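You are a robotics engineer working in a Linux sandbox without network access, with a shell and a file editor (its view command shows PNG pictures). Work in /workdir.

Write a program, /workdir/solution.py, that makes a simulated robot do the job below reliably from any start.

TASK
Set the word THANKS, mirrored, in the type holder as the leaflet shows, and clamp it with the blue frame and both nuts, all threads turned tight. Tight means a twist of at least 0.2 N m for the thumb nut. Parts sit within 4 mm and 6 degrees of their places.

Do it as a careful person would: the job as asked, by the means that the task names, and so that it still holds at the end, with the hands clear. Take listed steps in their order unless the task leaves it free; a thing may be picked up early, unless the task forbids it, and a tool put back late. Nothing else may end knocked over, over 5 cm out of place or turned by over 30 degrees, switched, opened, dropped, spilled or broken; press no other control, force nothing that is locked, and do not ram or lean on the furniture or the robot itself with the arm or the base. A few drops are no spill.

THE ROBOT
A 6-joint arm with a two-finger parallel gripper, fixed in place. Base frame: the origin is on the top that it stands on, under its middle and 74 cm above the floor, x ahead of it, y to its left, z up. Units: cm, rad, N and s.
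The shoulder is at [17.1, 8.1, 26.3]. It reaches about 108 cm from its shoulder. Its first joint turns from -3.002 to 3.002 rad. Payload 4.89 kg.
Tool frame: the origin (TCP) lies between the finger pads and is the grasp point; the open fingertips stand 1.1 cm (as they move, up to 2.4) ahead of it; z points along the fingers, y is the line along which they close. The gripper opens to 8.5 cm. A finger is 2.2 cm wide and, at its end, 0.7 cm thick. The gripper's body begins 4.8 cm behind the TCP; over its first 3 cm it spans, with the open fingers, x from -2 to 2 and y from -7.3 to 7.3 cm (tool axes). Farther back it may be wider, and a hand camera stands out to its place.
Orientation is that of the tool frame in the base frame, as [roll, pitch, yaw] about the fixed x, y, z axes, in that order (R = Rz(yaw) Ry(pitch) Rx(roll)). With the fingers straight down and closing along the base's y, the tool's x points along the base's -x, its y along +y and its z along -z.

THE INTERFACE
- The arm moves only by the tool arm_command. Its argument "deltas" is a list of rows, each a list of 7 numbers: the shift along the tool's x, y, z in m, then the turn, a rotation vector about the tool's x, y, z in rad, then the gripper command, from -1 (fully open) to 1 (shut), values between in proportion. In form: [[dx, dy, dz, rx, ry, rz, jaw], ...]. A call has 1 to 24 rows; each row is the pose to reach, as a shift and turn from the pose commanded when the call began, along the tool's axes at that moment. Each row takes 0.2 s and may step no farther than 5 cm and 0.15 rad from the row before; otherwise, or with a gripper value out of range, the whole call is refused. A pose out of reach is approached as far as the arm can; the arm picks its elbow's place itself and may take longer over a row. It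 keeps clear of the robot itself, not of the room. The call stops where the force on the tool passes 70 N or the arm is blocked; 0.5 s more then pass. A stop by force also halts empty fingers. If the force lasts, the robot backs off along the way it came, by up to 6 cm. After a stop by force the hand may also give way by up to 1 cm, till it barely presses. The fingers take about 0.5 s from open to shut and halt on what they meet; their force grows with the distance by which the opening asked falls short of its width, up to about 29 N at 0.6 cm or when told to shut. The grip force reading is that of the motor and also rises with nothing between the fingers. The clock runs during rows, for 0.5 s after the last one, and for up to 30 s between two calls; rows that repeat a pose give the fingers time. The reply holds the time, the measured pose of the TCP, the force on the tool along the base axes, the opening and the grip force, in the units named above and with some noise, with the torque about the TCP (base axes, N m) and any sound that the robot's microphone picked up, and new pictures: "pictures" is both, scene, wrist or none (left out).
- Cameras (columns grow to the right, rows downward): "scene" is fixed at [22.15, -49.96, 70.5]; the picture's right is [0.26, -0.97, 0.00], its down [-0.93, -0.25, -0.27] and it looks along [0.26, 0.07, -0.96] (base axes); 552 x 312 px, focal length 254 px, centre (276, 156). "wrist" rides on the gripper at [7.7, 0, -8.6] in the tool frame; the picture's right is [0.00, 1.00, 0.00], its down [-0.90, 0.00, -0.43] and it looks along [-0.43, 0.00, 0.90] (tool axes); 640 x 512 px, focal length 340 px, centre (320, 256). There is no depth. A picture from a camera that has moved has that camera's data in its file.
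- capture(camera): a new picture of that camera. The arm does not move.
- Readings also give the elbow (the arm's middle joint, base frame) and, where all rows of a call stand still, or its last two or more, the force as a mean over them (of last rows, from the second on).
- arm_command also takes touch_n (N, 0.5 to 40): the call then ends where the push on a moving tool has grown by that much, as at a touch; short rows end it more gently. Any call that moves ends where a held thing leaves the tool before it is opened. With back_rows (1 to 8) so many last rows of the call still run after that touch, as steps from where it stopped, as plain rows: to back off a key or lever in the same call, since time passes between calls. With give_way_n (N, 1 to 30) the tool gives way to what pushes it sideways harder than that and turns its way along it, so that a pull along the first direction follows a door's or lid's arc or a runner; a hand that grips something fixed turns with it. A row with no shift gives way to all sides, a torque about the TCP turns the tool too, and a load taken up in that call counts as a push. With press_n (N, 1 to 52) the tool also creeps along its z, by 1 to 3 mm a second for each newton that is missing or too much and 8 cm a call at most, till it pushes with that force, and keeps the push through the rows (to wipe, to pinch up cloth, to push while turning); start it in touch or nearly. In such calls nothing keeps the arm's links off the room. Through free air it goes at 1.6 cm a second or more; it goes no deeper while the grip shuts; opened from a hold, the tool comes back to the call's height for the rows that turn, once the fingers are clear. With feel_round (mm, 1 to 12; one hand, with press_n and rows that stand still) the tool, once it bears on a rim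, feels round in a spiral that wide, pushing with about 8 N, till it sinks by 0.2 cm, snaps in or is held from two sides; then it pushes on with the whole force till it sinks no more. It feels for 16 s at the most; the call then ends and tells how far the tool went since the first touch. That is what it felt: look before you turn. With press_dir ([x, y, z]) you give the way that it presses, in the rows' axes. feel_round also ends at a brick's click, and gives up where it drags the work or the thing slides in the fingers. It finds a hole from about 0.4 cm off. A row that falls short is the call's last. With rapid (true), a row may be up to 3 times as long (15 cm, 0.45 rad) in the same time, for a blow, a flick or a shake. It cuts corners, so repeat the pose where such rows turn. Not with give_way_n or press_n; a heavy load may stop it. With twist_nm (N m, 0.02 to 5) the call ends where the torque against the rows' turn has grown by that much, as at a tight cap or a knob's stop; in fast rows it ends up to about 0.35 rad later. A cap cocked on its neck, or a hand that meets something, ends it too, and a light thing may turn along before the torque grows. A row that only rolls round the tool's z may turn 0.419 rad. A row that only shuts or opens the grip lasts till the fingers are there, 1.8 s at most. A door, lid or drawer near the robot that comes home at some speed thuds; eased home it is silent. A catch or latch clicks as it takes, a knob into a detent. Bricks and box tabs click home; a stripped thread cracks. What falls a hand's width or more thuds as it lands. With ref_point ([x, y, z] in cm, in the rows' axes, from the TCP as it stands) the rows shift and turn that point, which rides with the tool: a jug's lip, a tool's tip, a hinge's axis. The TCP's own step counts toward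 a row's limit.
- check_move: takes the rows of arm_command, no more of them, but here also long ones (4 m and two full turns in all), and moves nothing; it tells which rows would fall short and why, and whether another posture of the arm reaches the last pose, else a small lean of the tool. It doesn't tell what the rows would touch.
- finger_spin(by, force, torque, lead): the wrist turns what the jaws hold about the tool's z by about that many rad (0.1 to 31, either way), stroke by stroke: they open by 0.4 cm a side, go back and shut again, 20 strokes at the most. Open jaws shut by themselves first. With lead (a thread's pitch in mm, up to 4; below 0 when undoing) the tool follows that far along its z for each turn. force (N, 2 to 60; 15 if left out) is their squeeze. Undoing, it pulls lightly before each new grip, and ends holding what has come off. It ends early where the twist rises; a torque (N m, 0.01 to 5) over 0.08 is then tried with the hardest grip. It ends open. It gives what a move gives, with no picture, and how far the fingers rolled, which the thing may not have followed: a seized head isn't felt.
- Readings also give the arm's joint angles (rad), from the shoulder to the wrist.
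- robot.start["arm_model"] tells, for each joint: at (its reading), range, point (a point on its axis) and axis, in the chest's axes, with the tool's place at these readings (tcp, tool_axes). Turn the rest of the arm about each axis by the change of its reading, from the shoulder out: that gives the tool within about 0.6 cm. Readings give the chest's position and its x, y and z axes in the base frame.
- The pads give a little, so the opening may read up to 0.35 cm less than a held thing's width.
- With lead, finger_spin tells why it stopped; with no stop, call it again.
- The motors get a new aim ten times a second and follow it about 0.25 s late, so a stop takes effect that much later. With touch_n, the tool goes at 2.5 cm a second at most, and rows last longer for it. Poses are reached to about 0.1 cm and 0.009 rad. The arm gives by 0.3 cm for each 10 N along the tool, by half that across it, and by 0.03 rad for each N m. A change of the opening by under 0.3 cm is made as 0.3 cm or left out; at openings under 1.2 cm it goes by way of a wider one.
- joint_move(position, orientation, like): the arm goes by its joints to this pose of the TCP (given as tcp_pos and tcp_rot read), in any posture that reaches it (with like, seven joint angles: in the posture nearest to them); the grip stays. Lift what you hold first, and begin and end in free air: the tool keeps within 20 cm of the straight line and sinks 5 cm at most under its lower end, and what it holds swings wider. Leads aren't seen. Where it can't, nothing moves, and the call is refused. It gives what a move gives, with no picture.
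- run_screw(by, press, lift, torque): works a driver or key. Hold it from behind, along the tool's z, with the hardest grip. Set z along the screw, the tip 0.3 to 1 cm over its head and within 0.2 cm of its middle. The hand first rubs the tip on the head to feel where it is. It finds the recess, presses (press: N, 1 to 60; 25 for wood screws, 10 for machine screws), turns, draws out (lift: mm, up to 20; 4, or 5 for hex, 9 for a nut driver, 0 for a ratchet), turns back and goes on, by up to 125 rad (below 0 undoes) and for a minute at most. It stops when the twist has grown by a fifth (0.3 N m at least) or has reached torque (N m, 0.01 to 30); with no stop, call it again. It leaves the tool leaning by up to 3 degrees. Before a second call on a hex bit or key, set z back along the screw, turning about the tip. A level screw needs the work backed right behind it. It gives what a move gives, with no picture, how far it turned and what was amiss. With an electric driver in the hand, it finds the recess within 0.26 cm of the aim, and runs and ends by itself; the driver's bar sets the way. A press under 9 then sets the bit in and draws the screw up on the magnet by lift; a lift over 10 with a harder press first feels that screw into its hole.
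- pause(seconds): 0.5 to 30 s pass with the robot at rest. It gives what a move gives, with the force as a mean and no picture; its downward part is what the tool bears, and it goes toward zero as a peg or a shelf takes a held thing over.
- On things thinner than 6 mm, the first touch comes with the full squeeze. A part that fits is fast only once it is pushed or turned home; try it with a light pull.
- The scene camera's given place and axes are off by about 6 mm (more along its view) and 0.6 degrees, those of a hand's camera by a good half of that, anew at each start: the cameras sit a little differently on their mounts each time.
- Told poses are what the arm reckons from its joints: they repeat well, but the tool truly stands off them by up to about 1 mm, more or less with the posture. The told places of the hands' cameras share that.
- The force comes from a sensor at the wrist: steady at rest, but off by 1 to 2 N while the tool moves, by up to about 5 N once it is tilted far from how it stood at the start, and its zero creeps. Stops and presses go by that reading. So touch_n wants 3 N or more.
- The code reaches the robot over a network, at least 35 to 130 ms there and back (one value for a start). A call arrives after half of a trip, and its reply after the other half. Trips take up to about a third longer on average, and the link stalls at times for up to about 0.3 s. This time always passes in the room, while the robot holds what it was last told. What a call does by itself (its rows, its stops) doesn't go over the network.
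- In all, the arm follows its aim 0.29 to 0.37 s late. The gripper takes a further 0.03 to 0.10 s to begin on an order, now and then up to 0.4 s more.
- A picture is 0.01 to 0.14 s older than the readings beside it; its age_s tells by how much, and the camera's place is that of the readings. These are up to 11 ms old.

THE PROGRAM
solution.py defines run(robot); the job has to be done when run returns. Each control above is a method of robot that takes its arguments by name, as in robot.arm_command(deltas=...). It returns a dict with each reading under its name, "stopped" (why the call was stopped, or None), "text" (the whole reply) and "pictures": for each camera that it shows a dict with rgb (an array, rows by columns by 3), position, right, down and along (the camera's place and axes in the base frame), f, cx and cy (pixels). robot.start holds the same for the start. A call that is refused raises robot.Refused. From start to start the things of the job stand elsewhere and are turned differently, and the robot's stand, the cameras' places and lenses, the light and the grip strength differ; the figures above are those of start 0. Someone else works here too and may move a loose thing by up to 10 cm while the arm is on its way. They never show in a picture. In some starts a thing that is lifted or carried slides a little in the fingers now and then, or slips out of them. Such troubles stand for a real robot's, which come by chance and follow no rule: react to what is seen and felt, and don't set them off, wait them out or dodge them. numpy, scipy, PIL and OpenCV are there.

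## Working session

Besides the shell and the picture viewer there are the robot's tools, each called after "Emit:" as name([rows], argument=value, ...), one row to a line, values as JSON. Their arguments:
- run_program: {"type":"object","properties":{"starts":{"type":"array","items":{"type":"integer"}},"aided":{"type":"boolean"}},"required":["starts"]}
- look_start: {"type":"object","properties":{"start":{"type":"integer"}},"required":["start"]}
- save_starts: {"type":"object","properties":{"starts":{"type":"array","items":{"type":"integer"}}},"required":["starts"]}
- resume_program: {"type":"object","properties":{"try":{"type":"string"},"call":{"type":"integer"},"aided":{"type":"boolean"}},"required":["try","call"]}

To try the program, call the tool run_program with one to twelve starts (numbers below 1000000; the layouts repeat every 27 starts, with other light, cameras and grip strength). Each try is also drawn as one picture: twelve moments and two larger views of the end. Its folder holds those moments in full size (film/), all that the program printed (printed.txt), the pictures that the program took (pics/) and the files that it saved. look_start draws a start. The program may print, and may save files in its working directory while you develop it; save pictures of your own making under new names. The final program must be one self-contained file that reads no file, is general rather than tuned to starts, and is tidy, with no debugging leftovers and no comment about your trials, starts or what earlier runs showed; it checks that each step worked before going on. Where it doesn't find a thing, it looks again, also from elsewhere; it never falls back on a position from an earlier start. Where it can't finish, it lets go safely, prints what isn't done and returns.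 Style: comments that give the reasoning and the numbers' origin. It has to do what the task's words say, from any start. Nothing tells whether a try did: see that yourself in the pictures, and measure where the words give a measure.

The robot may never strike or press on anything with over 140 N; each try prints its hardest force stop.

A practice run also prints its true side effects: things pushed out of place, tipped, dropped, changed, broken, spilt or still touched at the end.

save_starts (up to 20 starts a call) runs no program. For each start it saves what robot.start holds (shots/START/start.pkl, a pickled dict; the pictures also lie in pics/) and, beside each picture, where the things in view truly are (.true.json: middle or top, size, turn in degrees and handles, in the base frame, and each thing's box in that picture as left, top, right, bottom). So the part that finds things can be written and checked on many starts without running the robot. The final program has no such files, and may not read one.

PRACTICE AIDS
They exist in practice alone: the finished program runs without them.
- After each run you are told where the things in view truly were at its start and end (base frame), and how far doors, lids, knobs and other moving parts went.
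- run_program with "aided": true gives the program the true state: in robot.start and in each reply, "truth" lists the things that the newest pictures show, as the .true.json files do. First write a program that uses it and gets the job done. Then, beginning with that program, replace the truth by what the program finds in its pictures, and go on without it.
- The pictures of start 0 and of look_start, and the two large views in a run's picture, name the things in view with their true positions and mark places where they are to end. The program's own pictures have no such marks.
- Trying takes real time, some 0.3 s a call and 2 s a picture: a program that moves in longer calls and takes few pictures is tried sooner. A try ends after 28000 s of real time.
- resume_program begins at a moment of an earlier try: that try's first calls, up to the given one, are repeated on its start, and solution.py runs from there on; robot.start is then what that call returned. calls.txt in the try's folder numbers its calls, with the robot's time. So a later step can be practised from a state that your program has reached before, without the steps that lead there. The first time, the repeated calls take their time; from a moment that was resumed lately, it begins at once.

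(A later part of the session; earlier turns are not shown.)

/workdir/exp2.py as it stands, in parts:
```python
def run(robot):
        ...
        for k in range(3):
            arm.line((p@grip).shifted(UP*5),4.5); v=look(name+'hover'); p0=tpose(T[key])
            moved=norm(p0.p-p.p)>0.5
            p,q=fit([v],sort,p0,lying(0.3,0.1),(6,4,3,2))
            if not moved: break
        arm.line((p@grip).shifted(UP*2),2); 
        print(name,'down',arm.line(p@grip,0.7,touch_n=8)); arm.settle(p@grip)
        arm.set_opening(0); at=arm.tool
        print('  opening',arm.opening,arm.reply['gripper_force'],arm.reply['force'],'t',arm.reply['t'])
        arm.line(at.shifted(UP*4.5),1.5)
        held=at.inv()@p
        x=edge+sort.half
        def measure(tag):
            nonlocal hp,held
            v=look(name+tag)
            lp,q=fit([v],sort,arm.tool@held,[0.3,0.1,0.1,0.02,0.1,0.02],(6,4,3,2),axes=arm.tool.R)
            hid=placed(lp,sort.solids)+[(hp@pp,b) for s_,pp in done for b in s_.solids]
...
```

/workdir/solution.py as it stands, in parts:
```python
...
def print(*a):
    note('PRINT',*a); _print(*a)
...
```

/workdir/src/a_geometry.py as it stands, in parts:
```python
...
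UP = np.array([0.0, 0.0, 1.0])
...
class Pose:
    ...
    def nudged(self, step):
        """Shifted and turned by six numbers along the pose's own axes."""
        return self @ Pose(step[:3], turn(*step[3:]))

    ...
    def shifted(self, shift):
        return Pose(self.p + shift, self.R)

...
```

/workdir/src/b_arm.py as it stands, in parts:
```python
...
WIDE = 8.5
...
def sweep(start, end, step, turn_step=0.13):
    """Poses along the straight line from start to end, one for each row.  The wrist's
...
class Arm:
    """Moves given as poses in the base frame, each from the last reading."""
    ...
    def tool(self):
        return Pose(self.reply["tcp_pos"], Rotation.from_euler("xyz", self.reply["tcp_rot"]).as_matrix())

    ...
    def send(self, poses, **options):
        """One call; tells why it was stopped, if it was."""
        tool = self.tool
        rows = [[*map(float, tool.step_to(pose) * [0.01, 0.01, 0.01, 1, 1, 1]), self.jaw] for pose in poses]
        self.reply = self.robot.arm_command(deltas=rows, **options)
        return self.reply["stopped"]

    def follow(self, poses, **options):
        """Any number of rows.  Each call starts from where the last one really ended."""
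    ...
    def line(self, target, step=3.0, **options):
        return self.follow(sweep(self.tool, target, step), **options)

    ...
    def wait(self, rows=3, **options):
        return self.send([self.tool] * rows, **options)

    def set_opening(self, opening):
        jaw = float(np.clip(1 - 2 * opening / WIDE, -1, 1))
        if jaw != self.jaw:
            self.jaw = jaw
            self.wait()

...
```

```bash
cd /workdir && cat src/g_grips.py src/h_bench.py; cat rec.py show.py
```

```text
# ---------------------------------------------------------------- choosing grips

LIFT = 5.0     # a grip is approached from this far above
TRAVEL = 3.6   # hand and load travel above this height, which clears all but the leaflet
GAP = 0.15     # the least room beside a finger; neighbours count as larger by the same


class Grip:
    """The tool's pose in a part's frame.  The fingers close along the part's y turned by
    `yaw`, lean by `pitch` about that line, and end on either side of `tip`."""

    def __init__(self, tip, yaw, pitch, width, cost=0.0):
        R = fingers_down(yaw) @ turn(y=pitch)
        self.pose, self.width, self.cost = Pose(tip - R[:, 2] * fingertip(width), R), width, cost


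def setting_grips(shape):
    """The grips by which a part can be set in the holder."""
    if shape is FRAME:   # 2.4 off the middle, the camera looks straight down through a stud's hole
        return [Grip([x * np.cos(yaw), 0, z], yaw, 0, shape.width, z + 0.1 * abs(x - 2.4))
                for x in (2.4, 0, -2.4) for z in (0.05, 0.2) for yaw in ring(2)]
    if shape is NUT:     # high enough to keep the fingertips off the frame
        return [Grip([0, 0, z], yaw, 0, shape.width, z) for z in (0.45, 0.7) for yaw in ring(4)]
    # Above the foot, and shifted so that the 2.2 wide fingers stay 0.15 short of the neighbour.
    return [Grip([1.25 - shape.half, 0, z], yaw, 0, shape.width, z + 0.05 * yaw)
            for z in (0.85, 1.15, 1.4) for yaw in ring(2)]


@functools.lru_cache(None)
def moving_grips(shape):
    """All grips in which the pads cover a good part of two opposite sides."""
    if shape is FRAME:
        return []
    # A pair of sides: the closing line's yaw, their half length, their heights, the width between.
    if shape is NUT:
        sides = [(yaw, 0.15, 0, shape.top, shape.width) for yaw in ring(12)]
    else:   # across the body, where the pads have to miss the foot; across the foot; across the flanks
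        sides = [(yaw, shape.half, FOOT_HIGH + 0.2, shape.top, 2 * BODY_Y) for yaw in ring(2)]
        sides += [(yaw, shape.half, 0, FOOT_HIGH, 2 * FOOT_Y) for yaw in ring(2)]
        sides += [(yaw, BODY_Y, 0, shape.top, 2 * shape.half) for yaw in ring(2, np.pi / 2)]
    grips = []
    for (yaw, half, low, high, width), pitch in itertools.product(sides, ring(48)):
        u, z = np.reshape(np.meshgrid(np.linspace(-half, half, 13), np.linspace(0, high, 24)), (2, -1))
        side, R = np.c_[u * np.cos(yaw), u * np.sin(yaw), z], fingers_down(yaw) @ turn(y=pitch)
        whole = 2 * half * (high - low) if shape is not NUT else 3.0
        for shift, depth in itertools.product((0, 0.4, -0.4, 0.8, -0.8, 1.2, -1.2), (0.7, 0.35, 0, -0.3)):
            tip = UP * (low + high) / 2 + R @ [shift, 0, depth]
            q = (side - tip) @ R
            covered = (abs(q[:, 0]) < 1.1) & (q[:, 2] < 0)
            area = whole * covered[z >= low].mean()
            if area > min(0.33 * whole, 0.9) and not covered[z < low].any():
                grips.append(Grip(tip, yaw, pitch, width, 0.8 / area + 0.1 * abs(shift)))
    return grips


def resting_poses(shape):
    """The ways in which a part lies still on the table, upright first."""
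    turns = [np.eye(3)]
    if isinstance(shape, Sort):
        turns += [turn(y=deg(90 * s)) for s in (1, -1)] + [turn(x=deg(103 * s)) for s in (1, -1)]
    points = np.vstack([corners(solid) for solid in shape.solids])
    return [Pose(-UP * (points @ R[2]).min(), R) for R in turns]


def slant(tool):
    """The angle between the fingers and straight down."""
    return np.pi - tool.tilt


def off_table(tool, width):
    """A quick first test: the hand points downward and is clear of the table."""
    if slant(tool) > deg(67):
        return False
    hand = hand_balls(round(width, 1))
    return (hand[:, :3] @ tool.R[2] + tool.p[2] - hand[:, 3]).min() > GAP


def above(tool, distance):
    """Backed out of a grip: upward, but square to the line along which the fingers close."""
    way = UP - tool.R[:, 1] * tool.R[2, 1]
    return tool.shifted(way * distance / norm(way))


def opening_for(tool, width, room):
    """An opening with which the fingers can get into and out of a grip, or None."""
    if room.clearance(tool, width) > GAP:
        for opening in (width + 1.7, width + 0.9):
            if all(room.clearance(above(tool, d), opening) > GAP for d in (0, LIFT, 0.6, 1.3, 2.2, 3.5)):
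                return opening
    return None


Plan = collections.namedtuple("Plan", "grip pose opening stop")


def plan_grip(piece, setting, room, places, crowding):
    """How to take a piece: by one of the `setting` grips if it can be, else by a grip in
    which it is put down at a better `stop`, on one of the free `places`.  The plan's pose
    is the piece's, turned as the grip needs it.  None if there is no way."""
    shape, rests = piece.shape, resting_poses(piece.shape)
    stops = [[flat(*place, 0, yaw) @ rest for place in places for yaw in ring(8)] for rest in rests]

    def cost(grip, tool):
        # Middling angles of the last joint leave room to correct the aim.
        return grip.cost + crowding(tool, grip.width) + 0.5 * max(abs(Posture(tool).wrist[2]) - 2.6, 0)

    @functools.lru_cache(None)
    def plan(pose, moves):
        if moves == 0:
            options = [(grip, pose @ flat(0, 0, 0, yaw)) for grip in setting for yaw in shape.turns]
            for grip, turned in sorted(options, key=lambda o: cost(o[0], o[1] @ o[0].pose)):
                opening = opening_for(turned @ grip.pose, grip.width, room)
                if opening:
                    return Plan(grip, turned, opening, None)
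            return None
        way_in = functools.lru_cache(None)(lambda grip: opening_for(pose @ grip.pose, grip.width, room))
        options = []
        for grip in moving_grips(shape):
            tool = pose @ grip.pose
            if off_table(tool, grip.width):
                options += [(cost(grip, tool) + slant(tool) ** 2 + slant(rest @ grip.pose) ** 2, grip, ends)
                            for rest, ends in zip(rests, stops if moves > 1 else stops[:1])
                            if off_table(rest @ grip.pose, grip.width)]
        for _, grip, ends in sorted(options, key=lambda o: o[0]):
            for stop in sorted(ends, key=lambda end: abs(Posture(end @ grip.pose).wrist[2])) if way_in(grip) else ():
                if opening_for(stop @ grip.pose, grip.width, room) and plan(stop, moves - 1):
                    return Plan(grip, pose, way_in(grip), stop)
        return None

    return plan(piece.pose, 0) or plan(piece.pose, 1) or plan(piece.pose, 2) or plan(piece.pose, 3)


# ---------------------------------------------------------------- knowing the bench

# From here the hand camera sees the whole table: x, y, z, the camera's side, and a lean away from it.
SURVEY = [(26, -58, 32, 0, 0.35), (22, -68, 30, 0, 0), (27, -22, 30, 0, 0), (44, -22, 30, 0.4, 0),
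          (44, -60, 30, 0, 0), (38, -75, 30, 2.0, 0.25), (16, -78, 30, 1.57, 0.25)]
OVER_ALL = 27.5     # the leaflet, the tallest thing, is 26.5 high
WIDE_BERTH = 1.3    # kept from the leaflet, which the lightest touch would shift
LIKELY = 0.25       # a spot of this rank is worth a close look

Spot = collections.namedtuple("Spot", "rank colour point")


class Bench:
    """What is known of the table, and the moves and looks that keep it known."""

    def __init__(self, robot):
        self.arm, self.mount, self.table_tint = Arm(robot), TOLD_MOUNT, None
        self.holder = self.board = self.leaflet = self.frame_rest = None
        self.loose = []      # pieces that lie about
        self.spots = []      # places where the last views suggest more of them
        self.set = []        # pieces in the holder, in its frame
        self.held = None     # the piece in the fingers, in the tool's frame
        self.grip = None     # how it was taken
        self.missed = {}     # by name: where a piece was when it went missing
        self.surveys, self.lowest, self.holder_sure = 0, OVER_ALL, False

    # ---- obstacles

    def tall(self, margin=WIDE_BERTH):
        return grown([(self.leaflet @ pose, solid) for pose, solid in LEAFLET_SOLIDS], margin) if self.leaflet else []

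    def large(self):
        things = (self.holder, HOLDER.solids), (self.board, BOARD.solids), (self.frame_rest, REST_SOLIDS)
        return [(pose, solid) for pose, solids in things if pose for solid in solids]

    def set_solids(self):
        return [solid for piece in self.set for solid in piece.carried_by(self.holder).solids]

    def solids(self, but=None, margin=WIDE_BERTH):
        small = [solid for piece in self.loose if piece is not but for solid in piece.solids] + self.set_solids()
        small += [(flat(*spot.point[:2]), box(1.6, 1.6, (0, 3))) for spot in self.spots if spot.rank > LIKELY]
        return self.tall(margin) + self.large() + grown(small, GAP)

    def hiders(self, point=None):
        """What may stand between the camera and the table, or a part at this point."""
        solids = self.tall(0)[:1] + [(Pose(), PEDESTAL)]
        if point is not None:
            solids += self.set_solids() + grown(placed(self.holder, HOLDER.solids), -0.1)
            solids += [solid for piece in self.loose if 1.5 < norm(piece.centre - point) < 9 for solid in piece.solids]
        return solids

    def crowding(self, tool, width):
        """A cost for fingers that come down close to anything, known or not."""
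        outside = tool @ [[0, side * (width / 2 + 2), fingertip(width)] for side in (1, -1)]
        return sum(0.3 * max(1 - self.floor_room[self.map.cell(point)], 0) for point in outside)

    def free_places(self, count=3):
        """Bare spots of the table near the holder and at a handy reach, for putting things down."""
        places, taken = self.map.places, [piece.centre for piece in self.loose] + [spot.point for spot in self.spots]
        reach = np.linalg.norm(places - SHOULDER[:2], axis=2)
        room, chosen = np.minimum(self.table_room, self.map.depth_in(~self.map.covered(self.tall(7)))), []
        for point in taken:
            room = np.minimum(room, np.linalg.norm(places - point[:2], axis=2) - 1.5)
        for _ in range(count):
            merit = np.minimum(room, 6.5) - 0.02 * np.linalg.norm(places - self.holder.p[:2], axis=2)
            merit -= 0.2 * np.maximum(abs(reach - 62) - 14, 0)
            chosen.append(places[np.unravel_index(merit.argmax(), merit.shape)])
            room = room * (np.linalg.norm(places - chosen[-1], axis=2) > 9)
        return chosen

    # ---- moving

    def move(self, target, step, **options):
        """A straight move that minds the held piece.  Tells whether a touch ended it."""
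        stopped = self.arm.line(target, step, **options)
        if self.held:
            if stopped:
                self.arm.wait()
            if self.arm.opening < 0.8:   # no part is taken by less than 1.2
                piece, self.held = self.held.carried_by(self.arm.tool), None
                self.arm.line(self.arm.tool.shifted(UP * 3))
                self.miss(piece, "slipped out of the fingers")
        if stopped and not options:
            raise Mishap("the arm was stopped on its way")
        return bool(stopped)

    def travel_room(self):
        return Room(self.solids(), self.lowest)

    def go(self, target):
        """Through free air to a pose above the things."""
        room, load = self.travel_room(), np.zeros((0, 3))
        if self.held:
            load = np.vstack([pose @ corners(solid) for pose, solid in self.held.solids])
        way = route(self.arm.tool, target, lambda tool: room.clearance(tool, self.arm.opening, load))
        if not way:
            raise Mishap("no clear way for the arm")
        for pose in way:
            self.move(pose, 3.0 if self.held else 4.5)

    # ---- looking

    def look(self):
        self.arm.wait(2, pictures="wrist")
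        view = View(self.arm.reply["pictures"]["wrist"], self.arm.tool, self.arm.opening, self.mount)
        if self.table_tint is not None:
            view.colours = colours(view.image, self.table_tint)
        return view

    def look_from(self, poses):
        """Views from those of the poses that are free."""
        views, room = [], self.travel_room()
        self.arm.set_opening(WIDE)
        for pose in poses:
            if room.clearance(pose, WIDE) > 0.6:
                self.go(pose)
                views.append(self.look())
        return views

    def look_at(self, point, count, distance=8.5, before=(), facing=np.zeros(3)):
        """Views with the point that far ahead of the TCP, each from a new side, and as
        near as can be to the way `facing`."""
        views, room, poses = list(before), self.travel_room(), []
        for wrist in itertools.product((0, 0.2, -0.2, 0.45, -0.45), (0, 0.25, -0.25, 0.5, -0.5), ring(12, -2.88)):
            R = tool_from_wrist(point, wrist).R
            poses.append(tool_from_wrist(point - R @ [4.3 - 0.45 * distance, 0, distance], wrist))

        def way(camera):
            return (camera.p - point) / norm(camera.p - point)

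        def cost(pose):
            seen_from = way(pose @ self.mount)
            alike = max((seen_from @ way(view.camera) - np.cos(deg(40)) for view in views), default=0)
            rolling = abs(Posture(pose).wrist[2] - Posture(self.arm.tool).wrist[2])
            return 1.5 * slant(pose) + 0.15 * rolling + 10 * max(alike, 0) - 4 * seen_from @ facing

        for _ in range(count):
            free = (pose for pose in sorted(poses, key=cost) if room.clearance(pose, WIDE) > 0.7
                    and not hidden(point[None], (pose @ self.mount).p, self.tall(1))[0])
            views += self.look_from(itertools.islice(free, 1))
        return views

    def survey(self):
        """Look over the whole table, each time from other places, and find the large things."""
        shift, turning = [([0, 0], 0), ([4, 3], 0.5), ([-3, 5], -0.5)][self.surveys % 3]
        views = self.look_from(Pose([x + shift[0], y + shift[1], z], fingers_down(yaw + turning) @ turn(y=-lean))
                               for x, y, z, yaw, lean in SURVEY)
        self.surveys += 1
        self.table_tint = table_tint(views)
        for view in views:
            view.colours = colours(view.image, self.table_tint)
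        top = TopView(views)
        self.on_table = top.inside(top.table())
        self.leaflet = self.find(top, LEAFLET, LEAFLET_LOOKS, 5) or self.leaflet
        top = TopView(views, self.hiders())
        holder = self.find(top, HOLDER, HOLDER_LOOKS, 0)
        self.holder, self.holder_sure = holder or self.holder, bool(holder)
        # The board is nearly square; only its edges tell which way round it lies.
        self.board = self.find(top, BOARD, BOARD_LOOKS, 0, turns=(0, np.pi / 2)) or self.board
        return top

    def find(self, top, shape, looks, margin, level=0.0, turns=(0,)):
        """A large thing's pose, or None.  True matches score over 0.8, others under 0.6."""
        score, guess = top.search(looks, ring(120), self.on_table > margin)
        fits = [fit(top.views, shape, guess @ flat(0, 0, level, yaw), lying(1.5, 0.1), (12, 8, 6, 4, 3), top.hiders)
                for yaw in turns]
        note("find", shape.name, round(score, 2), [round(q, 2) for _, q in fits])  #D
        return max(fits, key=lambda f: f[1])[0] if score > 0.62 else None

    def draw_map(self, views):
        """Note where the table is bare, and where small parts seem to lie."""
        self.map = top = TopView(views, self.hiders())
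        self.table_room = top.depth_in(top.share("green", 0) > 0.4)
        self.floor_room = top.depth_in(self.floor(top) > 0.4)
        self.spots = []
        for colour in ("brass", "dark", "grey"):
            self.note_spots(top, colour)

    def floor(self, top):
        board = top.covered(placed(self.board, BOARD.solids), 0.5) if self.board else 0
        return np.maximum(top.share("green", 0), top.share("wood", BOARD_FLOOR) * board).astype(np.float32)

    def note_spots(self, top, colour):
        known = self.loose + [piece.carried_by(self.holder) for piece in self.set]
        taken = [piece.centre for piece in known if piece.shape is not FRAME]
        taken += [spot.point for spot in self.spots if spot.colour == colour]
        never = top.covered(self.tall(0)[1:2] + [(Pose(), PEDESTAL)]) | (self.on_table < 0)
        # Holder and frame have such colours of their own, so a spot on them comes last.
        frame = [solid for piece in self.loose if piece.shape is FRAME for solid in piece.solids]
        doubtful = top.covered(placed(self.holder, HOLDER.solids) + frame, 0.3)
        for rank, point in top.spots(colour, self.floor(top)):
            if not never[top.cell(point)] and all(norm((point - other)[:2]) > 2 for other in taken):
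                self.spots.append(Spot(rank * (0.3 if doubtful[top.cell(point)] else 1), colour, point))

    def take_stock(self):
        """Find the large things, calibrate the camera on holder and frame, and read all letters."""
        self.move(self.arm.tool.at_height(max(self.arm.tool.p[2], 33)), 3.0)
        for attempt in range(3):
            top = self.survey()
            frame = self.find(top, FRAME, FRAME_LOOKS, 0, FRAME_LAID)
            note("survey", self.holder, frame, self.leaflet, self.board)  #D
            if not (self.holder_sure and frame) or (attempt < 2 and not (self.leaflet and self.board)):
                continue
            self.lowest = TRAVEL
            close = self.look_from(tool_from_wrist(self.holder.p + UP * 14, [0, 0, roll]) for roll in (-2.3, -0.8, 0.8, 2.3))
            views = top.views + close
            self.mount, (self.holder, frame) = calibrate(views, [(HOLDER, self.holder), (FRAME, frame)])
            met = [fit([view], HOLDER, self.holder, lying(0.01, 1e-4), (2,))[1] for view in close]
            note("calibrated", TOLD_MOUNT.step_to(self.mount), np.round(met, 2), self.holder)  #D
            if len(met) > 1 and min(met) > 0.45:
                break
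        else:
            raise Trouble("the holder and the frame were not both found")
        self.frame_rest, self.loose = frame.at_height(0), [Piece(FRAME, frame, 1.0)]
        self.refit(views)
        self.draw_map(views)
        self.examine_all(lambda spot: spot.colour == "brass")

    def refit(self, views):
        """Leaflet and board once more: close views place the edges that are near to a part best."""
        if self.leaflet:
            self.leaflet = fit(views, LEAFLET, self.leaflet, lying(0.5, 0.02), (8, 6, 4, 3))[0]
        if self.board:
            self.board = fit(views, BOARD, self.board, lying(0.3, 0.01), (8, 6, 4, 3), self.hiders())[0]

    def survey_again(self):
        for _ in range(3):
            top = self.survey()
            if self.holder_sure:
                self.draw_map(top.views)
                return top
        raise Trouble("the holder was not found again")

    # ---- the small parts

    def miss(self, piece, why):
        """Give up what is known of a piece, and the present try."""
        self.loose = [other for other in self.loose if other is not piece]
        self.missed[piece.name] = piece.centre
        raise Mishap(f"the {piece.name} {why}")

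    def examine(self, spot):
        """Take a close look at a spot and note what lies there."""
        self.spots = [other for other in self.spots if other is not spot]
        method, count, distance = dict(brass=(examine_letter, 2, 8.5), dark=(examine_spacer, 3, 8.5),
                                       grey=(examine_nut, 2, 8.5), blue=(examine_frame, 3, 20))[spot.colour]
        views, hiders = self.look_at(spot.point, count, distance), self.hiders(spot.point)
        if len(views) < 2:
            return
        levels = [0.0, BOARD_FLOOR]
        if distance_to(self.holder.inv() @ spot.point, box(12.5, 3, 9)) < 0:
            levels += [PLATE_TOP, NUT_SEAT]
        piece = method(views, spot.point, levels, hiders)
        if piece.shape is BRASS and piece.merit > 0.5:   # the face must be at one of its ends
            for side in (1, -1):
                views = self.look_at(piece.centre, 1, before=views, facing=side * piece.pose.R[:, 2])
            piece = method(views, piece.centre, levels, hiders)
        note("examined", spot.colour, round(spot.rank, 2), piece)  #D
        if piece.merit > 0.6:
            self.refit(views)
            self.loose = [other for other in self.loose if norm(other.centre - piece.centre) > 1.2] + [piece]
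            self.spots = [other for other in self.spots if norm((other.point - piece.centre)[:2]) > 2]

    def examine_all(self, wanted):
        """Examine the likely spots of some kind, always the nearest one next."""
        while spots := [spot for spot in self.spots if spot.rank > LIKELY and wanted(spot)]:
            self.examine(min(spots, key=lambda spot: norm(spot.point - self.arm.tool.p)))

    def known(self, shape):
        return best_of([piece for piece in self.loose if piece.shape is shape])

    def locate(self, shape):
        """A loose part: from what is known, from a look round the place where it went
        missing, or from new surveys."""
        last = self.missed.pop(shape.name, None)
        for search in range(3):
            if search:
                top = self.survey_again()
                if shape is FRAME:
                    last = top.search(FRAME_LOOKS, ring(120)[:60], self.on_table > 0)[1].p
            elif last is not None and shape is not FRAME:
                last = np.r_[last[:2], 1.5]
                self.note_spots(TopView(self.look_at(last, 3, 18), self.hiders()), shape.colour)
            if shape is FRAME and last is not None:
                self.examine(Spot(1.0, "blue", np.r_[last[:2], 1.5]))
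            for _ in range(4 + 2 * search):
                spots = [spot for spot in self.spots if spot.colour == shape.colour]
                if self.known(shape) or not spots:
                    break
                # Nothing gets more than about 10 cm from where it was.
                self.examine(max(spots, key=lambda spot: spot.rank + (last is not None and norm(spot.point - last) < 12)))
            if self.known(shape):
                return self.known(shape)
            blank = self.known(BRASS)
            if shape.colour == "brass" and blank and blank.pose.tilt > deg(60) and (search or last is not None):
                # All else is read, so this one, face down, is it; it is read when it stands.
                self.loose[self.loose.index(blank)] = Piece(shape, blank.pose, blank.merit)
                return self.known(shape)
        raise Trouble(f"the {shape.name} was not found")


# ---- development recorder
import pickle as _pk
_R=[None]
def _fmt(a):
    if isinstance(a,Piece): return '%s@%s m%.2f'%(a.name,_fmt(a.pose),a.merit)
    if isinstance(a,Pose): return '(%.1f,%.1f,%.2f y%.0f t%.0f)'%(*a.p,np.degrees(a.yaw),np.degrees(a.tilt))
    if isinstance(a,np.ndarray):
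        if a.shape==(6,): a=a*[1,1,1,57.3,57.3,57.3]
        return '['+' '.join('%.2f'%x for x in a)+']'
    return str(a)
_log=open('notes.txt','w')
def note(*a):
    _log.write('%d '%_R[0].n+' '.join(_fmt(x) for x in a)+'\n'); _log.flush()
_print=print
def print(*a):
    note('PRINT',*a); _print(*a)
class _Rec:
    def __init__(s,r): s.r=r; s.n=0; s.start=r.start; s.Refused=r.Refused
    def __getattr__(s,name):
        f=getattr(s.r,name)
        def g(**kw):
            out=f(**kw); s.n+=1
            if out.get('stopped') and 'as was asked' not in out['stopped']: note('STOPPED',out['stopped'],out.get('tcp_pos'),out.get('opening'))
            if out.get('pictures') and 'tcp_pos' in out:
                d=dict(out); j=_J[0]; d['mount']=(j.mount.p,j.mount.R); d['tint']=j.table_tint
                d['holder']=j.holder and (j.holder.p,j.holder.R); d['held']=j.held and (j.held.name,j.held.pose.p,j.held.pose.R)
                _pk.dump(d,open(f'v{s.n:04d}.pkl','wb'))
            return out
        return g
_J=[None]; _run=run; _init=Job.__init__
def _i(self,robot): _init(self,robot); _J[0]=self
Job.__init__=_i
def run(robot):
    _R[0]=_Rec(robot)
    try: _run(_R[0])
    except Exception:
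        import traceback; note('CRASH',traceback.format_exc()); raise
"""compact summary of a run's notes"""
import sys,re,glob
for run in sorted(sum([glob.glob('/workdir/runs/'+a) for a in sys.argv[1].split(',')],[])):
    L=[l.rstrip() for l in open(run+'/notes.txt')]
    pat=sys.argv[2] if len(sys.argv)>2 else 'PRINT|STOPPED|CRASH|Error|File '
    print('==',run.split('/')[-1],L[-1].split()[0],'calls')
    for l in L:
        if re.search(pat,l): print('  ',l[:190])
```

```bash
cd /workdir && ls runs/012_start24 | head -20; python3 show.py '012_*' 'spin|STEP|nut|STOPPED' | tail -40; sed -n '365,440p' runs/012_start24/calls.txt | cut -c1-220
```

```text
calls.txt
film
film.png
notes.txt
pics
printed.txt
solution.py
v0004.pkl
v0006.pkl
v0008.pkl
v0010.pkl
v0012.pkl
v0014.pkl
v0016.pkl
v0018.pkl
v0020.pkl
v0022.pkl
v0024.pkl
v0026.pkl
v0028.pkl
   105 STEP setting the K 199.3
   136 STEP setting the N 245.4
   167 STEP setting the A 292.7
   198 STEP setting the H 337.2
   229 STEP setting the T 383.4
   260 STEP setting the spacer 429.0
   305 STEP laying the frame on 503.0
   338 STEP screwing on the nut by the S 550.5
   343 examined grey 1.06 nut@(37.2,-17.2,0.00 y-0 t0) m0.85
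   343 plan nut@(37.2,-17.2,0.00 y-0 t0) m0.85 slant 0 2.58 4.28 None
   346 hover nut 0.85 0.85 [-0.03 0.02 0.00 -0.00 0.00 0.00]
   357 held nut 0.88 [-0.01 0.03 -0.14 0.50 -0.30 -0.11]
   359 held nut 0.88 [-0.07 0.02 -0.20 0.17 0.24 -0.00]
   365 held nut 0.88 [-0.07 0.02 -0.21 0.19 0.22 -0.00]
   372 spin [37.60 -57.12 5.24] , -26.29, 58.49]; chest position: [0.02, -0.0, 26.28]; chest axes: [[1.0, 0.0, 0.0], [0.0, 1.0, 0.0], [0.0, 0.0, 1.0]]; fingers rolled: 18.326; strokes: 7
   373 spin [37.66 -57.18 4.97] 8, -26.48, 58.3]; chest position: [0.02, -0.0, 26.28]; chest axes: [[1.0, 0.0, 0.0], [0.0, 1.0, 0.0], [0.0, 0.0, 1.0]]; fingers rolled: 15.708; strokes: 6
   374 spin [37.69 -57.16 4.71] 4.8, -26.61, 58.3]; chest position: [0.02, -0.0, 26.28]; chest axes: [[1.0, 0.0, 0.0], [0.0, 1.0, 0.0], [0.0, 0.0, 1.0]]; fingers rolled: 7.54; strokes: 9
   375 spin [37.66 -57.09 4.63] .8, -26.61, 58.3]; chest position: [0.02, -0.0, 26.28]; chest axes: [[1.0, 0.0, 0.0], [0.0, 1.0, 0.0], [0.0, 0.0, 1.0]]; fingers rolled: 11.99; strokes: 7
   376 STOPPED the twist at the wrist rose to the torque asked for [37.66, -57.14, 4.44] 3.84
   376 spin [37.66 -57.14 4.44] es: [[1.0, 0.0, 0.0], [0.0, 1.0, 0.0], [0.0, 0.0, 1.0]]; fingers rolled: 10.245; strokes: 9; stopped: the twist at the wrist rose to the torque asked for
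   377 STEP screwing on the nut by the spacer 953.1
   382 examined grey 1.02 nut@(41.8,-10.5,0.00 y0 t0) m0.85
   382 plan nut@(41.8,-10.5,0.00 y0 t0) m0.85 slant 0 2.58 4.28 None
   385 hover nut 0.89 0.89 [-0.01 0.02 0.00 0.00 0.00 -0.00]
   396 held nut 0.88 [0.01 0.01 -0.06 -0.21 0.67 0.12]
   402 held nut 0.88 [-0.01 0.02 -0.09 -0.04 0.97 0.00]
   409 spin [31.13 -37.33 5.03] 9, -16.29, 65.2]; chest position: [0.02, -0.0, 26.28]; chest axes: [[1.0, 0.0, 0.0], [0.0, 1.0, 0.0], [0.0, 0.0, 1.0]]; fingers rolled: 18.326; strokes: 7
   410 spin [31.18 -37.29 4.79] , -16.62, 65.01]; chest position: [0.02, -0.0, 26.28]; chest axes: [[1.0, 0.0, 0.0], [0.0, 1.0, 0.0], [0.0, 0.0, 1.0]]; fingers rolled: 15.708; strokes: 6
   411 STOPPED it turns too hard, or the strokes slip, at about 0.25 N m [31.18, -37.29, 4.7] 3.84
   411 spin [31.18 -37.29 4.70] [1.0, 0.0, 0.0], [0.0, 1.0, 0.0], [0.0, 0.0, 1.0]]; fingers rolled: 2.601; strokes: 3; stopped: it turns too hard, or the strokes slip, at about 0.25 N m
   412 STEP tightening the nut by the S 1159.8
   415 nut 0.94 [0.03 0.02 0.00 -0.00 0.00 0.00]
   421 STOPPED the twist at the wrist rose to the torque asked for [37.63, -57.06, 4.74] 3.84
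   421 spin [37.63 -57.06 4.74] axes: [[1.0, 0.0, 0.0], [0.0, 1.0, 0.0], [0.0, 0.0, 1.0]]; fingers rolled: 2.95; strokes: 4; stopped: the twist at the wrist rose to the torque asked for
   422 STEP tightening the nut by the spacer 1202.5
   425 nut 0.95 [0.01 0.02 0.01 -0.00 0.00 0.00]
   431 spin [31.24 -37.25 4.62] 8, -16.69, 64.92]; chest position: [0.02, -0.0, 26.28]; chest axes: [[1.0, 0.0, 0.0], [0.0, 1.0, 0.0], [0.0, 0.0, 1.0]]; fingers rolled: 12.06; strokes: 7
   432 STOPPED the twist at the wrist rose to the torque asked for [31.34, -37.12, 4.36] 3.9
   432 spin [31.34 -37.12 4.36] xes: [[1.0, 0.0, 0.0], [0.0, 1.0, 0.0], [0.0, 0.0, 1.0]]; fingers rolled: 7.191; strokes: 8; stopped: the twist at the wrist rose to the torque asked for
   433 PRINT THANKS is set and clamped, and both nuts are tight.
365 590.8 s arm_command
366 592.0 s arm_command
367 593.1 s arm_command
368 594.2 s arm_command
369 595.3 s arm_command
370 598.4 s arm_command
371 599.7 s arm_command
372 663.1 s finger_spin
373 724.4 s finger_spin
374 803.7 s finger_spin
375 878.1 s finger_spin
376 951.6 s finger_spin
377 953.1 s arm_command
378 954.7 s arm_command
379 958.6 s arm_command
380 960.5 s arm_command
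381 964.8 s arm_command
382 966.0 s arm_command
383 967.8 s arm_command
384 973.0 s arm_command
385 974.1 s arm_command
386 975.3 s arm_command
387 977.1 s arm_command
388 978.2 s arm_command
389 979.3 s arm_command
390 980.4 s arm_command
391 981.5 s arm_command
392 983.0 s arm_command
393 984.7 s arm_command
394 988.9 s arm_command
395 989.8 s arm_command
396 990.9 s arm_command
397 992.1 s arm_command
398 993.2 s arm_command
399 994.3 s arm_command
400 995.4 s arm_command
401 996.5 s arm_command
402 997.6 s arm_command
403 998.8 s arm_command
404 999.9 s arm_command
405 1001.0 s arm_command
406 1002.1 s arm_command
407 1005.0 s arm_command
408 1006.3 s arm_command
409 1069.7 s finger_spin
410 1130.5 s finger_spin
411 1158.3 s finger_spin
412 1159.8 s arm_command
413 1161.1 s arm_command
414 1166.1 s arm_command
415 1167.2 s arm_command
416 1169.6 s arm_command
417 1170.7 s arm_command
418 1171.9 s arm_command
419 1173.0 s arm_command
420 1174.1 s arm_command
421 1201.0 s finger_spin
422 1202.5 s arm_command
423 1203.8 s arm_command
424 1205.5 s arm_command
425 1206.6 s arm_command
426 1209.0 s arm_command
427 1210.1 s arm_command
428 1211.2 s arm_command
429 1212.3 s arm_command
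430 1213.4 s arm_command
431 1273.8 s finger_spin
432 1344.3 s finger_spin
433 1345.9 s arm_command
434 1347.4 s arm_command
435 1349.2 s arm_command
436 1350.2 s arm_command
```

```bash
cd /workdir && cp solution.py sol_dev_012.py && cat > exp_nut.py <<'EOF'
def run(robot):
    arm=Arm(robot); arm.jaw=1.0
    def show(tag):
        r=arm.reply
        print(tag, 't%.0f'%r['t'], r['tcp_pos'], 'yaw %.3f'%arm.tool.yaw, 'F',r['force'],'M',r['moment'],'op',r['opening'],'gf',r['gripper_force'], r['stopped'], r['text'].split('chest axes')[-1][55:].replace('\n','; '))
    show('start')
    for i in range(5):
        arm.reply=robot.finger_spin(by=31,torque=0.08,lead=1.0); arm.jaw=1-2*arm.opening/WIDE
        show('spin')
        if arm.reply['stopped']: break
    arm.wait(3); show('open')
    for k in range(3):
        arm.set_opening(0); arm.wait(3); show('shut')
        for i in range(14):
            t=arm.tool
            st=arm.send([t.nudged([0,0,0,0,0,0.025*(j+1)]) for j in range(2)]+[t.nudged([0,0,0,0,0,0.05])]*3)
            show('turn')
            if abs(arm.reply['moment'][2])>0.4: break
        arm.set_opening(3.9); show('open')
        arm.send([arm.tool.nudged([0,0,0,0,0,-0.1*(j+1)]) for j in range(5)])
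    arm.line(arm.tool.shifted(UP*6)); arm.wait(2,pictures='wrist')
EOF
cat src/a_geometry.py src/b_arm.py exp_nut.py > solution.py
```

```text
(no output)
```

Emit:
resume_program(try="012_start24", call=371)

```text
start 24: the program ran to its end; ended at 851 s after 60 calls; force stops 0; side effects: none; picture: runs/013_start24/film.png
truly, at the start (base frame, cm): type holder middle [29.4, -48.9, 1.6], turned 108.0 degrees; brass letter k middle [42.5, -82.3, 2.1], turned 174.0 degrees; brass letter n middle [50.5, -64.5, 1.3], turned -147.0 degrees; brass letter a middle [43.2, -69.2, 2.1], turned 116.0 degrees; brass letter h middle [44.5, -60.1, 1.3], turned 25.0 degrees; brass letter t middle [47.0, -51.2, 1.3], turned 35.0 degrees; steel spacer middle [21.8, -73.6, 1.1], turned 3.0 degrees; clamp frame middle [33.1, -27.3, 1.5], turned 176.0 degrees; thumb nut middle [37.2, -17.2, 0.7], turned 53.0 degrees; thumb nut middle [41.8, -10.5, 0.7], turned -158.0 degrees; leaflet middle [2.3, -51.6, 13.3], turned 81.0 degrees; brass letter l middle [29.1, -75.5, 2.1], turned 90.0 degrees
truly, at the end (base frame, cm): type holder middle [29.4, -48.9, 1.6], turned 108.0 degrees; brass letter s middle [36.1, -52.7, 2.0], turned 108.0 degrees; brass letter k middle [35.6, -51.0, 2.0], turned 108.0 degrees; brass letter n middle [35.0, -49.1, 2.0], turned 108.0 degrees; brass letter a middle [34.3, -47.1, 2.1], turned 108.0 degrees; brass letter h middle [33.7, -45.1, 2.1], turned 108.0 degrees; brass letter t middle [33.1, -43.3, 2.1], turned 108.0 degrees; steel spacer middle [32.6, -41.8, 1.9], turned 108.0 degrees; clamp frame middle [34.4, -47.3, 1.8], turned 108.0 degrees; thumb nut middle [37.6, -57.2, 2.6], turned 41.0 degrees; thumb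 nut middle [41.8, -10.5, 0.7], turned -158.0 degrees; brass letter e middle [41.9, -75.5, 2.1], turned 90.0 degrees; type board middle [35.5, -75.5, 0.6], turned 90.0 degrees; brass letter l middle [29.1, -75.5, 2.1], turned 90.0 degrees; frame rest middle [33.0, -27.3, 0.6], turned 176.0 degrees; leaflet middle [2.3, -51.6, 13.3], turned 81.0 degrees
turn t806 [37.59, -57.18, 4.89] yaw 0.956 F [-0.2, 0.4, 0.2] M [-0.06, 0.01, 0.21] op 2.56 gf 29.5 None 
turn t807 [37.6, -57.18, 4.88] yaw 0.904 F [0.2, -0.1, 0.6] M [-0.09, 0.01, 0.21] op 2.56 gf 29.5 None 
turn t809 [37.6, -57.18, 4.88] yaw 0.855 F [0.3, -0.7, 0.4] M [0.08, 0.07, 0.15] op 2.59 gf 29.8 None 
turn t811 [37.6, -57.17, 4.88] yaw 0.801 F [-0.2, 0.3, 0.3] M [-0.05, -0.01, 0.17] op 2.59 gf 30.2 None 
turn t812 [37.6, -57.17, 4.88] yaw 0.752 F [0.2, -0.3, 0.4] M [0.04, 0.02, 0.14] op 2.59 gf 29.5 None 
turn t814 [37.6, -57.17, 4.88] yaw 0.702 F [0.2, 0.0, -0.1] M [-0.01, 0.02, 0.15] op 2.59 gf 29.9 None 
turn t816 [37.61, -57.17, 4.88] yaw 0.649 F [0.5, -0.6, 0.4] M [-0.02, 0.02, 0.11] op 2.56 gf 29.4 None 
open t817 [37.61, -57.17, 4.87] yaw 0.649 F [0.0, 0.1, 0.0] M [-0.02, -0.01, 0.0] op 3.87 gf 0.0 None 
shut t822 [37.59, -57.17, 4.87] yaw 1.145 F [-0.8, -0.2, 0.6] M [0.02, 0.09, -0.03] op 2.56 gf 30.1 None 
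turn t824 [37.6, -57.17, 4.87] yaw 1.103 F [-0.3, 0.4, 0.9] M [0.04, -0.01, -0.03] op 2.56 gf 29.8 None 
turn t825 [37.6, -57.17, 4.87] yaw 1.054 F [-0.3, 0.0, 0.3] M [0.02, 0.02, 0.09] op 2.53 gf 30.6 None 
turn t827 [37.6, -57.17, 4.87] yaw 1.003 F [0.0, -0.2, 0.1] M [0.04, 0.01, 0.17] op 2.53 gf 29.5 None 
turn t829 [37.6, -57.17, 4.87] yaw 0.958 F [-0.2, 0.1, 0.7] M [0.1, 0.06, 0.21] op 2.53 gf 30.0 None 
turn t830 [37.6, -57.17, 4.87] yaw 0.909 F [0.2, -0.3, 0.3] M [-0.01, 0.03, 0.22] op 2.56 gf 29.5 None 
turn t832 [37.6, -57.16, 4.87] yaw 0.855 F [-0.2, 0.1, 0.8] M [0.06, 0.02, 0.19] op 2.56 gf 29.5 None 
turn t834 [37.61, -57.16, 4.86] yaw 0.810 F [0.1, 0.2, 0.2] M [0.02, 0.04, 0.23] op 2.59 gf 30.1 None 
turn t836 [37.61, -57.16, 4.86] yaw 0.754 F [0.4, -0.3, 0.0] M [-0.09, -0.01, 0.17] op 2.59 gf 29.9 None 
turn t837 [37.62, -57.16, 4.86] yaw 0.705 F [0.8, -1.2, 0.4] M [0.01, 0.05, 0.17] op 2.59 gf 29.7 None 
turn t839 [37.62, -57.16, 4.86] yaw 0.655 F [0.1, -0.6, 0.3] M [-0.04, -0.05, 0.13] op 2.59 gf 29.7 None 
turn t841 [37.62, -57.16, 4.86] yaw 0.606 F [-0.4, 0.5, 0.5] M [0.06, -0.03, 0.07] op 2.56 gf 29.9 None 
turn t842 [37.62, -57.16, 4.86] yaw 0.552 F [0.0, -0.1, 0.5] M [0.06, 0.0, 0.07] op 2.56 gf 29.5 None 
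turn t844 [37.63, -57.16, 4.86] yaw 0.503 F [-0.2, -0.3, 0.3] M [0.03, -0.09, 0.05] op 2.53 gf 29.6 None 
turn t846 [37.63, -57.16, 4.86] yaw 0.456 F [-0.4, 0.6, 1.2] M [0.05, -0.05, 0.16] op 2.53 gf 30.5 None 
open t847 [37.63, -57.17, 4.86] yaw 0.449 F [-0.3, -0.1, 0.4] M [0.01, -0.04, 0.01] op 3.9 gf 0.2 None
```

```bash
cd /workdir && cut -c1-230 runs/013_start24/printed.txt | head -36; ls runs/013_start24/pics runs/013_start24/film
```

```text
start t600 [37.63, -57.24, 5.5] yaw 1.883 F [0.5, 0.0, 0.5] M [0.05, 0.05, 0.02] op 2.56 gf 29.7 None 
spin t663 [37.56, -57.15, 5.21] yaw -0.731 F [0.3, -0.2, -0.2] M [0.02, 0.04, 0.0] op 3.84 gf 0.1 None ingers rolled: 18.326; strokes: 7
spin t724 [37.56, -57.13, 4.95] yaw -0.730 F [0.6, -0.2, -0.1] M [0.02, 0.09, 0.0] op 3.84 gf 0.0 None ingers rolled: 15.708; strokes: 6
spin t758 [37.59, -57.19, 4.9] yaw 1.550 F [-0.2, 0.2, 0.2] M [-0.04, -0.02, -0.01] op 3.84 gf 0.1 the twist at the wrist rose to the torque asked for ingers rolled: 4.852; strokes: 4; stopped: the twist at the wrist rose to the t
open t759 [37.59, -57.19, 4.9] yaw 1.550 F [-0.2, 0.5, 0.0] M [-0.07, -0.02, -0.01] op 3.84 gf 0.0 None 
shut t762 [37.59, -57.2, 4.91] yaw 1.550 F [0.3, 0.2, 0.3] M [-0.06, 0.05, -0.01] op 2.53 gf 29.7 None 
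turn t764 [37.59, -57.19, 4.91] yaw 1.501 F [-0.4, 0.1, 0.5] M [0.0, -0.04, 0.06] op 2.53 gf 29.9 None 
turn t765 [37.59, -57.19, 4.91] yaw 1.449 F [0.1, -0.2, 0.2] M [0.0, 0.04, 0.08] op 2.53 gf 30.3 None 
turn t767 [37.59, -57.19, 4.91] yaw 1.398 F [-0.2, 0.1, 0.5] M [-0.03, 0.0, 0.1] op 2.53 gf 29.8 None 
turn t769 [37.59, -57.19, 4.9] yaw 1.352 F [0.1, 0.4, 0.9] M [0.03, 0.01, 0.12] op 2.53 gf 29.9 None 
turn t770 [37.59, -57.19, 4.9] yaw 1.300 F [0.2, -0.5, 0.7] M [0.08, 0.09, 0.11] op 2.53 gf 29.6 None 
turn t772 [37.59, -57.19, 4.9] yaw 1.251 F [0.4, -0.5, -0.1] M [0.01, 0.08, 0.14] op 2.53 gf 30.1 None 
turn t774 [37.59, -57.19, 4.9] yaw 1.204 F [0.1, -0.3, 0.3] M [0.01, -0.07, 0.11] op 2.53 gf 29.7 None 
turn t776 [37.59, -57.19, 4.9] yaw 1.155 F [-0.2, 0.5, 0.7] M [0.01, 0.02, 0.18] op 2.53 gf 29.8 None 
turn t777 [37.59, -57.19, 4.9] yaw 1.106 F [0.0, 0.4, 0.2] M [0.0, -0.05, 0.17] op 2.53 gf 30.2 None 
turn t779 [37.59, -57.19, 4.9] yaw 1.056 F [-0.1, 0.2, 0.7] M [0.02, 0.02, 0.2] op 2.56 gf 29.8 None 
turn t781 [37.59, -57.19, 4.9] yaw 1.002 F [-0.4, 0.5, 0.5] M [-0.01, 0.0, 0.19] op 2.56 gf 30.0 None 
turn t782 [37.59, -57.18, 4.9] yaw 0.953 F [0.2, -0.7, 0.2] M [-0.05, 0.01, 0.21] op 2.56 gf 30.0 None 
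turn t784 [37.59, -57.18, 4.9] yaw 0.908 F [-0.4, -0.1, 0.3] M [0.09, -0.01, 0.17] op 2.59 gf 29.8 None 
turn t786 [37.59, -57.18, 4.89] yaw 0.855 F [0.5, -0.5, 0.5] M [-0.03, 0.06, 0.16] op 2.59 gf 30.1 None 
open t787 [37.59, -57.18, 4.89] yaw 0.846 F [-0.1, -0.2, 0.1] M [0.03, -0.01, 0.01] op 3.87 gf 0.0 None 
shut t792 [37.59, -57.19, 4.89] yaw 1.351 F [-0.6, 0.1, 1.2] M [-0.01, 0.01, 0.02] op 2.59 gf 30.1 None 
turn t794 [37.59, -57.18, 4.89] yaw 1.300 F [-0.2, 0.0, 0.0] M [0.02, 0.0, 0.12] op 2.59 gf 29.4 None 
turn t795 [37.59, -57.19, 4.89] yaw 1.250 F [0.4, -0.3, 0.4] M [0.02, -0.01, 0.13] op 2.59 gf 29.7 None 
turn t797 [37.59, -57.19, 4.89] yaw 1.201 F [-0.5, 0.4, 1.0] M [0.02, 0.08, 0.07] op 2.56 gf 30.5 None 
turn t799 [37.59, -57.19, 4.89] yaw 1.150 F [0.4, 0.5, 0.5] M [-0.03, 0.08, 0.01] op 2.56 gf 29.8 None 
turn t800 [37.59, -57.19, 4.89] yaw 1.103 F [0.2, 0.4, 0.2] M [-0.07, 0.08, 0.08] op 2.53 gf 30.0 None 
turn t802 [37.59, -57.19, 4.89] yaw 1.056 F [-0.2, 0.3, 0.7] M [-0.05, 0.03, 0.17] op 2.53 gf 29.7 None 
turn t804 [37.59, -57.18, 4.89] yaw 1.009 F [-0.5, 0.1, 0.3] M [0.06, -0.03, 0.18] op 2.53 gf 29.9 None 
turn t806 [37.59, -57.18, 4.89] yaw 0.956 F [-0.2, 0.4, 0.2] M [-0.06, 0.01, 0.21] op 2.56 gf 29.5 None 
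turn t807 [37.6, -57.18, 4.88] yaw 0.904 F [0.2, -0.1, 0.6] M [-0.09, 0.01, 0.21] op 2.56 gf 29.5 None 
turn t809 [37.6, -57.18, 4.88] yaw 0.855 F [0.3, -0.7, 0.4] M [0.08, 0.07, 0.15] op 2.59 gf 29.8 None 
turn t811 [37.6, -57.17, 4.88] yaw 0.801 F [-0.2, 0.3, 0.3] M [-0.05, -0.01, 0.17] op 2.59 gf 30.2 None 
turn t812 [37.6, -57.17, 4.88] yaw 0.752 F [0.2, -0.3, 0.4] M [0.04, 0.02, 0.14] op 2.59 gf 29.5 None 
turn t814 [37.6, -57.17, 4.88] yaw 0.702 F [0.2, 0.0, -0.1] M [-0.01, 0.02, 0.15] op 2.59 gf 29.9 None 
turn t816 [37.61, -57.17, 4.88] yaw 0.649 F [0.5, -0.6, 0.4] M [-0.02, 0.02, 0.11] op 2.56 gf 29.4 None 
runs/013_start24/film:
00_0s.png
01_26s.png
02_72s.png
03_104s.png
04_138s.png
05_194s.png
06_243s.png
07_337s.png
08_420s.png
09_522s.png
10_802s.png
11_851s.png

runs/013_start24/pics:
481_wrist.json
481_wrist.png
```

```bash
cd /workdir && sed -n '370,378p' runs/013_start24/calls.txt; cat > exp_nut.py <<'EOF'
def run(robot):
    arm=Arm(robot); arm.jaw=1-2*arm.opening/WIDE
    def show(tag):
        r=arm.reply
        print(tag, 't%.0f'%r['t'], r['tcp_pos'][2], 'yaw %.3f'%arm.tool.yaw, 'F',r['force'],'M',r['moment'],'op',r['opening'],'gf',r['gripper_force'], r['stopped'])
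    def truth():
        r=robot.capture(camera='wrist')
        T=r['truth']
        T=T if isinstance(T,list) else T.get('things',T)
        print('   TRUTH',[(t['name'],t.get('middle'),t.get('turn',t.get('turn_deg'))) for t in T if 'nut' in t['name'] or 'holder' in t['name']])
        return T
    show('start')
    r=robot.capture(camera='wrist'); print(str(r['truth'])[:600])
    truth()
    for k in range(2):
        arm.set_opening(0); show('shut')
        for i in range(7):
            t=arm.tool
            st=arm.send([t.nudged([0,0,0,0,0,0.025*(j+1)]) for j in range(4)])
            show('turn'); truth()
        arm.set_opening(3.9); show('open'); truth()
        arm.send([arm.tool.nudged([0,0,0,0,0,-0.1*(j+1)]) for j in range(7)])
    for step in (0.05,0.1,0.2,0.4):
        arm.set_opening(0); show('shut')
        t=arm.tool
        arm.send([t.nudged([0,0,0,0,0,step*(j+1)]) for j in range(int(round(0.8/step)))],twist_nm=0.3)
        show('fast %.2f'%step)
        arm.set_opening(3.9); truth()
        arm.follow(sweep(arm.tool,t,1.0))
    arm.line(arm.tool.shifted(UP*6)); arm.wait(2,pictures='wrist')
EOF
cat src/a_geometry.py src/b_arm.py exp_nut.py > solution.py
```

```text
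370 598.4 s arm_command
371 599.7 s arm_command
372 662.6 s finger_spin
373 723.5 s finger_spin
374 757.7 s finger_spin
375 759.0 s arm_command
376 760.5 s arm_command
377 761.8 s arm_command
378 763.5 s arm_command
```

Emit:
resume_program(try="013_start24", call=374, aided=true)

```text
start 24: the program ran to its end; ended at 813 s after 60 calls; force stops 0; side effects: none; picture: runs/014_start24/film.png
truly, at the start (base frame, cm): type holder middle [29.4, -48.9, 1.6], turned 108.0 degrees; brass letter k middle [42.5, -82.3, 2.1], turned 174.0 degrees; brass letter n middle [50.5, -64.5, 1.3], turned -147.0 degrees; brass letter a middle [43.2, -69.2, 2.1], turned 116.0 degrees; brass letter h middle [44.5, -60.1, 1.3], turned 25.0 degrees; brass letter t middle [47.0, -51.2, 1.3], turned 35.0 degrees; steel spacer middle [21.8, -73.6, 1.1], turned 3.0 degrees; clamp frame middle [33.1, -27.3, 1.5], turned 176.0 degrees; thumb nut middle [37.2, -17.2, 0.7], turned 53.0 degrees; thumb nut middle [41.8, -10.5, 0.7], turned -158.0 degrees; leaflet middle [2.3, -51.6, 13.3], turned 81.0 degrees; brass letter l middle [29.1, -75.5, 2.1], turned 90.0 degrees
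truly, at the end (base frame, cm): type holder middle [29.3, -48.9, 1.6], turned 108.0 degrees; brass letter s middle [36.1, -52.7, 2.0], turned 108.0 degrees; brass letter k middle [35.6, -51.0, 2.0], turned 108.0 degrees; brass letter n middle [34.9, -49.1, 2.0], turned 108.0 degrees; brass letter a middle [34.3, -47.1, 2.1], turned 108.0 degrees; brass letter h middle [33.6, -45.1, 2.1], turned 108.0 degrees; clamp frame middle [34.4, -47.3, 1.8], turned 108.0 degrees; thumb nut middle [37.6, -57.2, 2.6], turned 45.0 degrees; thumb nut middle [41.8, -10.5, 0.7], turned -158.0 degrees; brass letter e middle [41.9, -75.5, 2.1], turned 90.0 degrees; type board middle [35.5, -75.5, 0.6], turned 90.0 degrees; brass letter l middle [29.1, -75.5, 2.1], turned 90.0 degrees; frame rest middle [33.0, -27.3, 0.6], turned 176.0 degrees; leaflet middle [2.3, -51.6, 13.3], turned 81.0 degrees
] M [-0.01, 0.07, 0.13] op 2.59 gf 29.4 None
   TRUTH [('type holder', None, None), ('thumb nut', None, None), ('thumb nut', None, None)]
turn t782 4.89 yaw 1.147 F [-0.3, -0.1, 0.3] M [0.05, 0.0, -0.01] op 2.56 gf 29.6 None
   TRUTH [('type holder', None, None), ('thumb nut', None, None), ('thumb nut', None, None)]
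turn t784 4.89 yaw 1.052 F [-0.1, -0.1, 0.2] M [0.0, 0.01, 0.25] op 2.53 gf 30.1 None
   TRUTH [('type holder', None, None), ('thumb nut', None, None), ('thumb nut', None, None)]
turn t785 4.89 yaw 0.956 F [-0.1, 0.1, 0.3] M [0.06, 0.03, 0.29] op 2.56 gf 29.5 None
   TRUTH [('type holder', None, None), ('thumb nut', None, None), ('thumb nut', None, None)]
turn t787 4.88 yaw 0.854 F [-0.3, 0.3, 0.1] M [-0.02, 0.01, 0.23] op 2.59 gf 29.9 None
   TRUTH [('type holder', None, None), ('thumb nut', None, None), ('thumb nut', None, None)]
open t788 4.88 yaw 0.845 F [0.4, 0.2, -0.1] M [-0.02, 0.06, 0.0] op 3.87 gf 0.0 None
   TRUTH [('type holder', None, None), ('thumb nut', None, None), ('thumb nut', None, None)]
shut t792 4.97 yaw 1.545 F [0.1, 0.1, -0.2] M [-0.07, -0.02, 0.02] op 2.53 gf 30.4 None
fast 0.05 t793 4.95 yaw 1.504 F [-0.5, 0.3, 0.0] M [-0.01, -0.08, -0.03] op 2.56 gf 29.5 stopped in row 3: the torque grew by the amount asked; the commanded pose is now the measured one
   TRUTH [('type holder', None, None), ('thumb nut', None, None), ('thumb nut', None, None)]
shut t797 4.95 yaw 1.550 F [-1.0, -0.8, 0.8] M [0.04, 0.11, -0.01] op 2.53 gf 30.0 None
fast 0.10 t798 4.95 yaw 1.511 F [0.0, -0.3, 0.0] M [0.06, 0.03, -0.06] op 2.53 gf 30.2 stopped in row 3: the torque grew by the amount asked; the commanded pose is now the measured one
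   TRUTH [('type holder', None, None), ('thumb nut', None, None), ('thumb nut', None, None)]
shut t802 4.95 yaw 1.551 F [-0.7, -0.9, 0.6] M [0.07, -0.05, 0.01] op 2.53 gf 29.9 None
fast 0.20 t803 4.94 yaw 1.492 F [0.2, 0.0, 0.2] M [0.0, 0.03, -0.01] op 2.56 gf 29.4 stopped in row 3: the torque grew by the amount asked; the commanded pose is now the measured one
   TRUTH [('type holder', None, None), ('thumb nut', None, None), ('thumb nut', None, None)]
shut t807 4.94 yaw 1.546 F [-0.7, -0.2, 0.6] M [-0.01, 0.03, 0.0] op 2.53 gf 29.5 None
fast 0.40 t808 4.93 yaw 1.468 F [-0.3, 0.3, -0.1] M [-0.07, -0.06, -0.06] op 2.56 gf 29.1 stopped in row 2: the torque grew by the amount asked; the commanded pose is now the measured one
   TRUTH [('type holder', None, None), ('thumb nut', None, None), ('thumb nut', None, None)]
```

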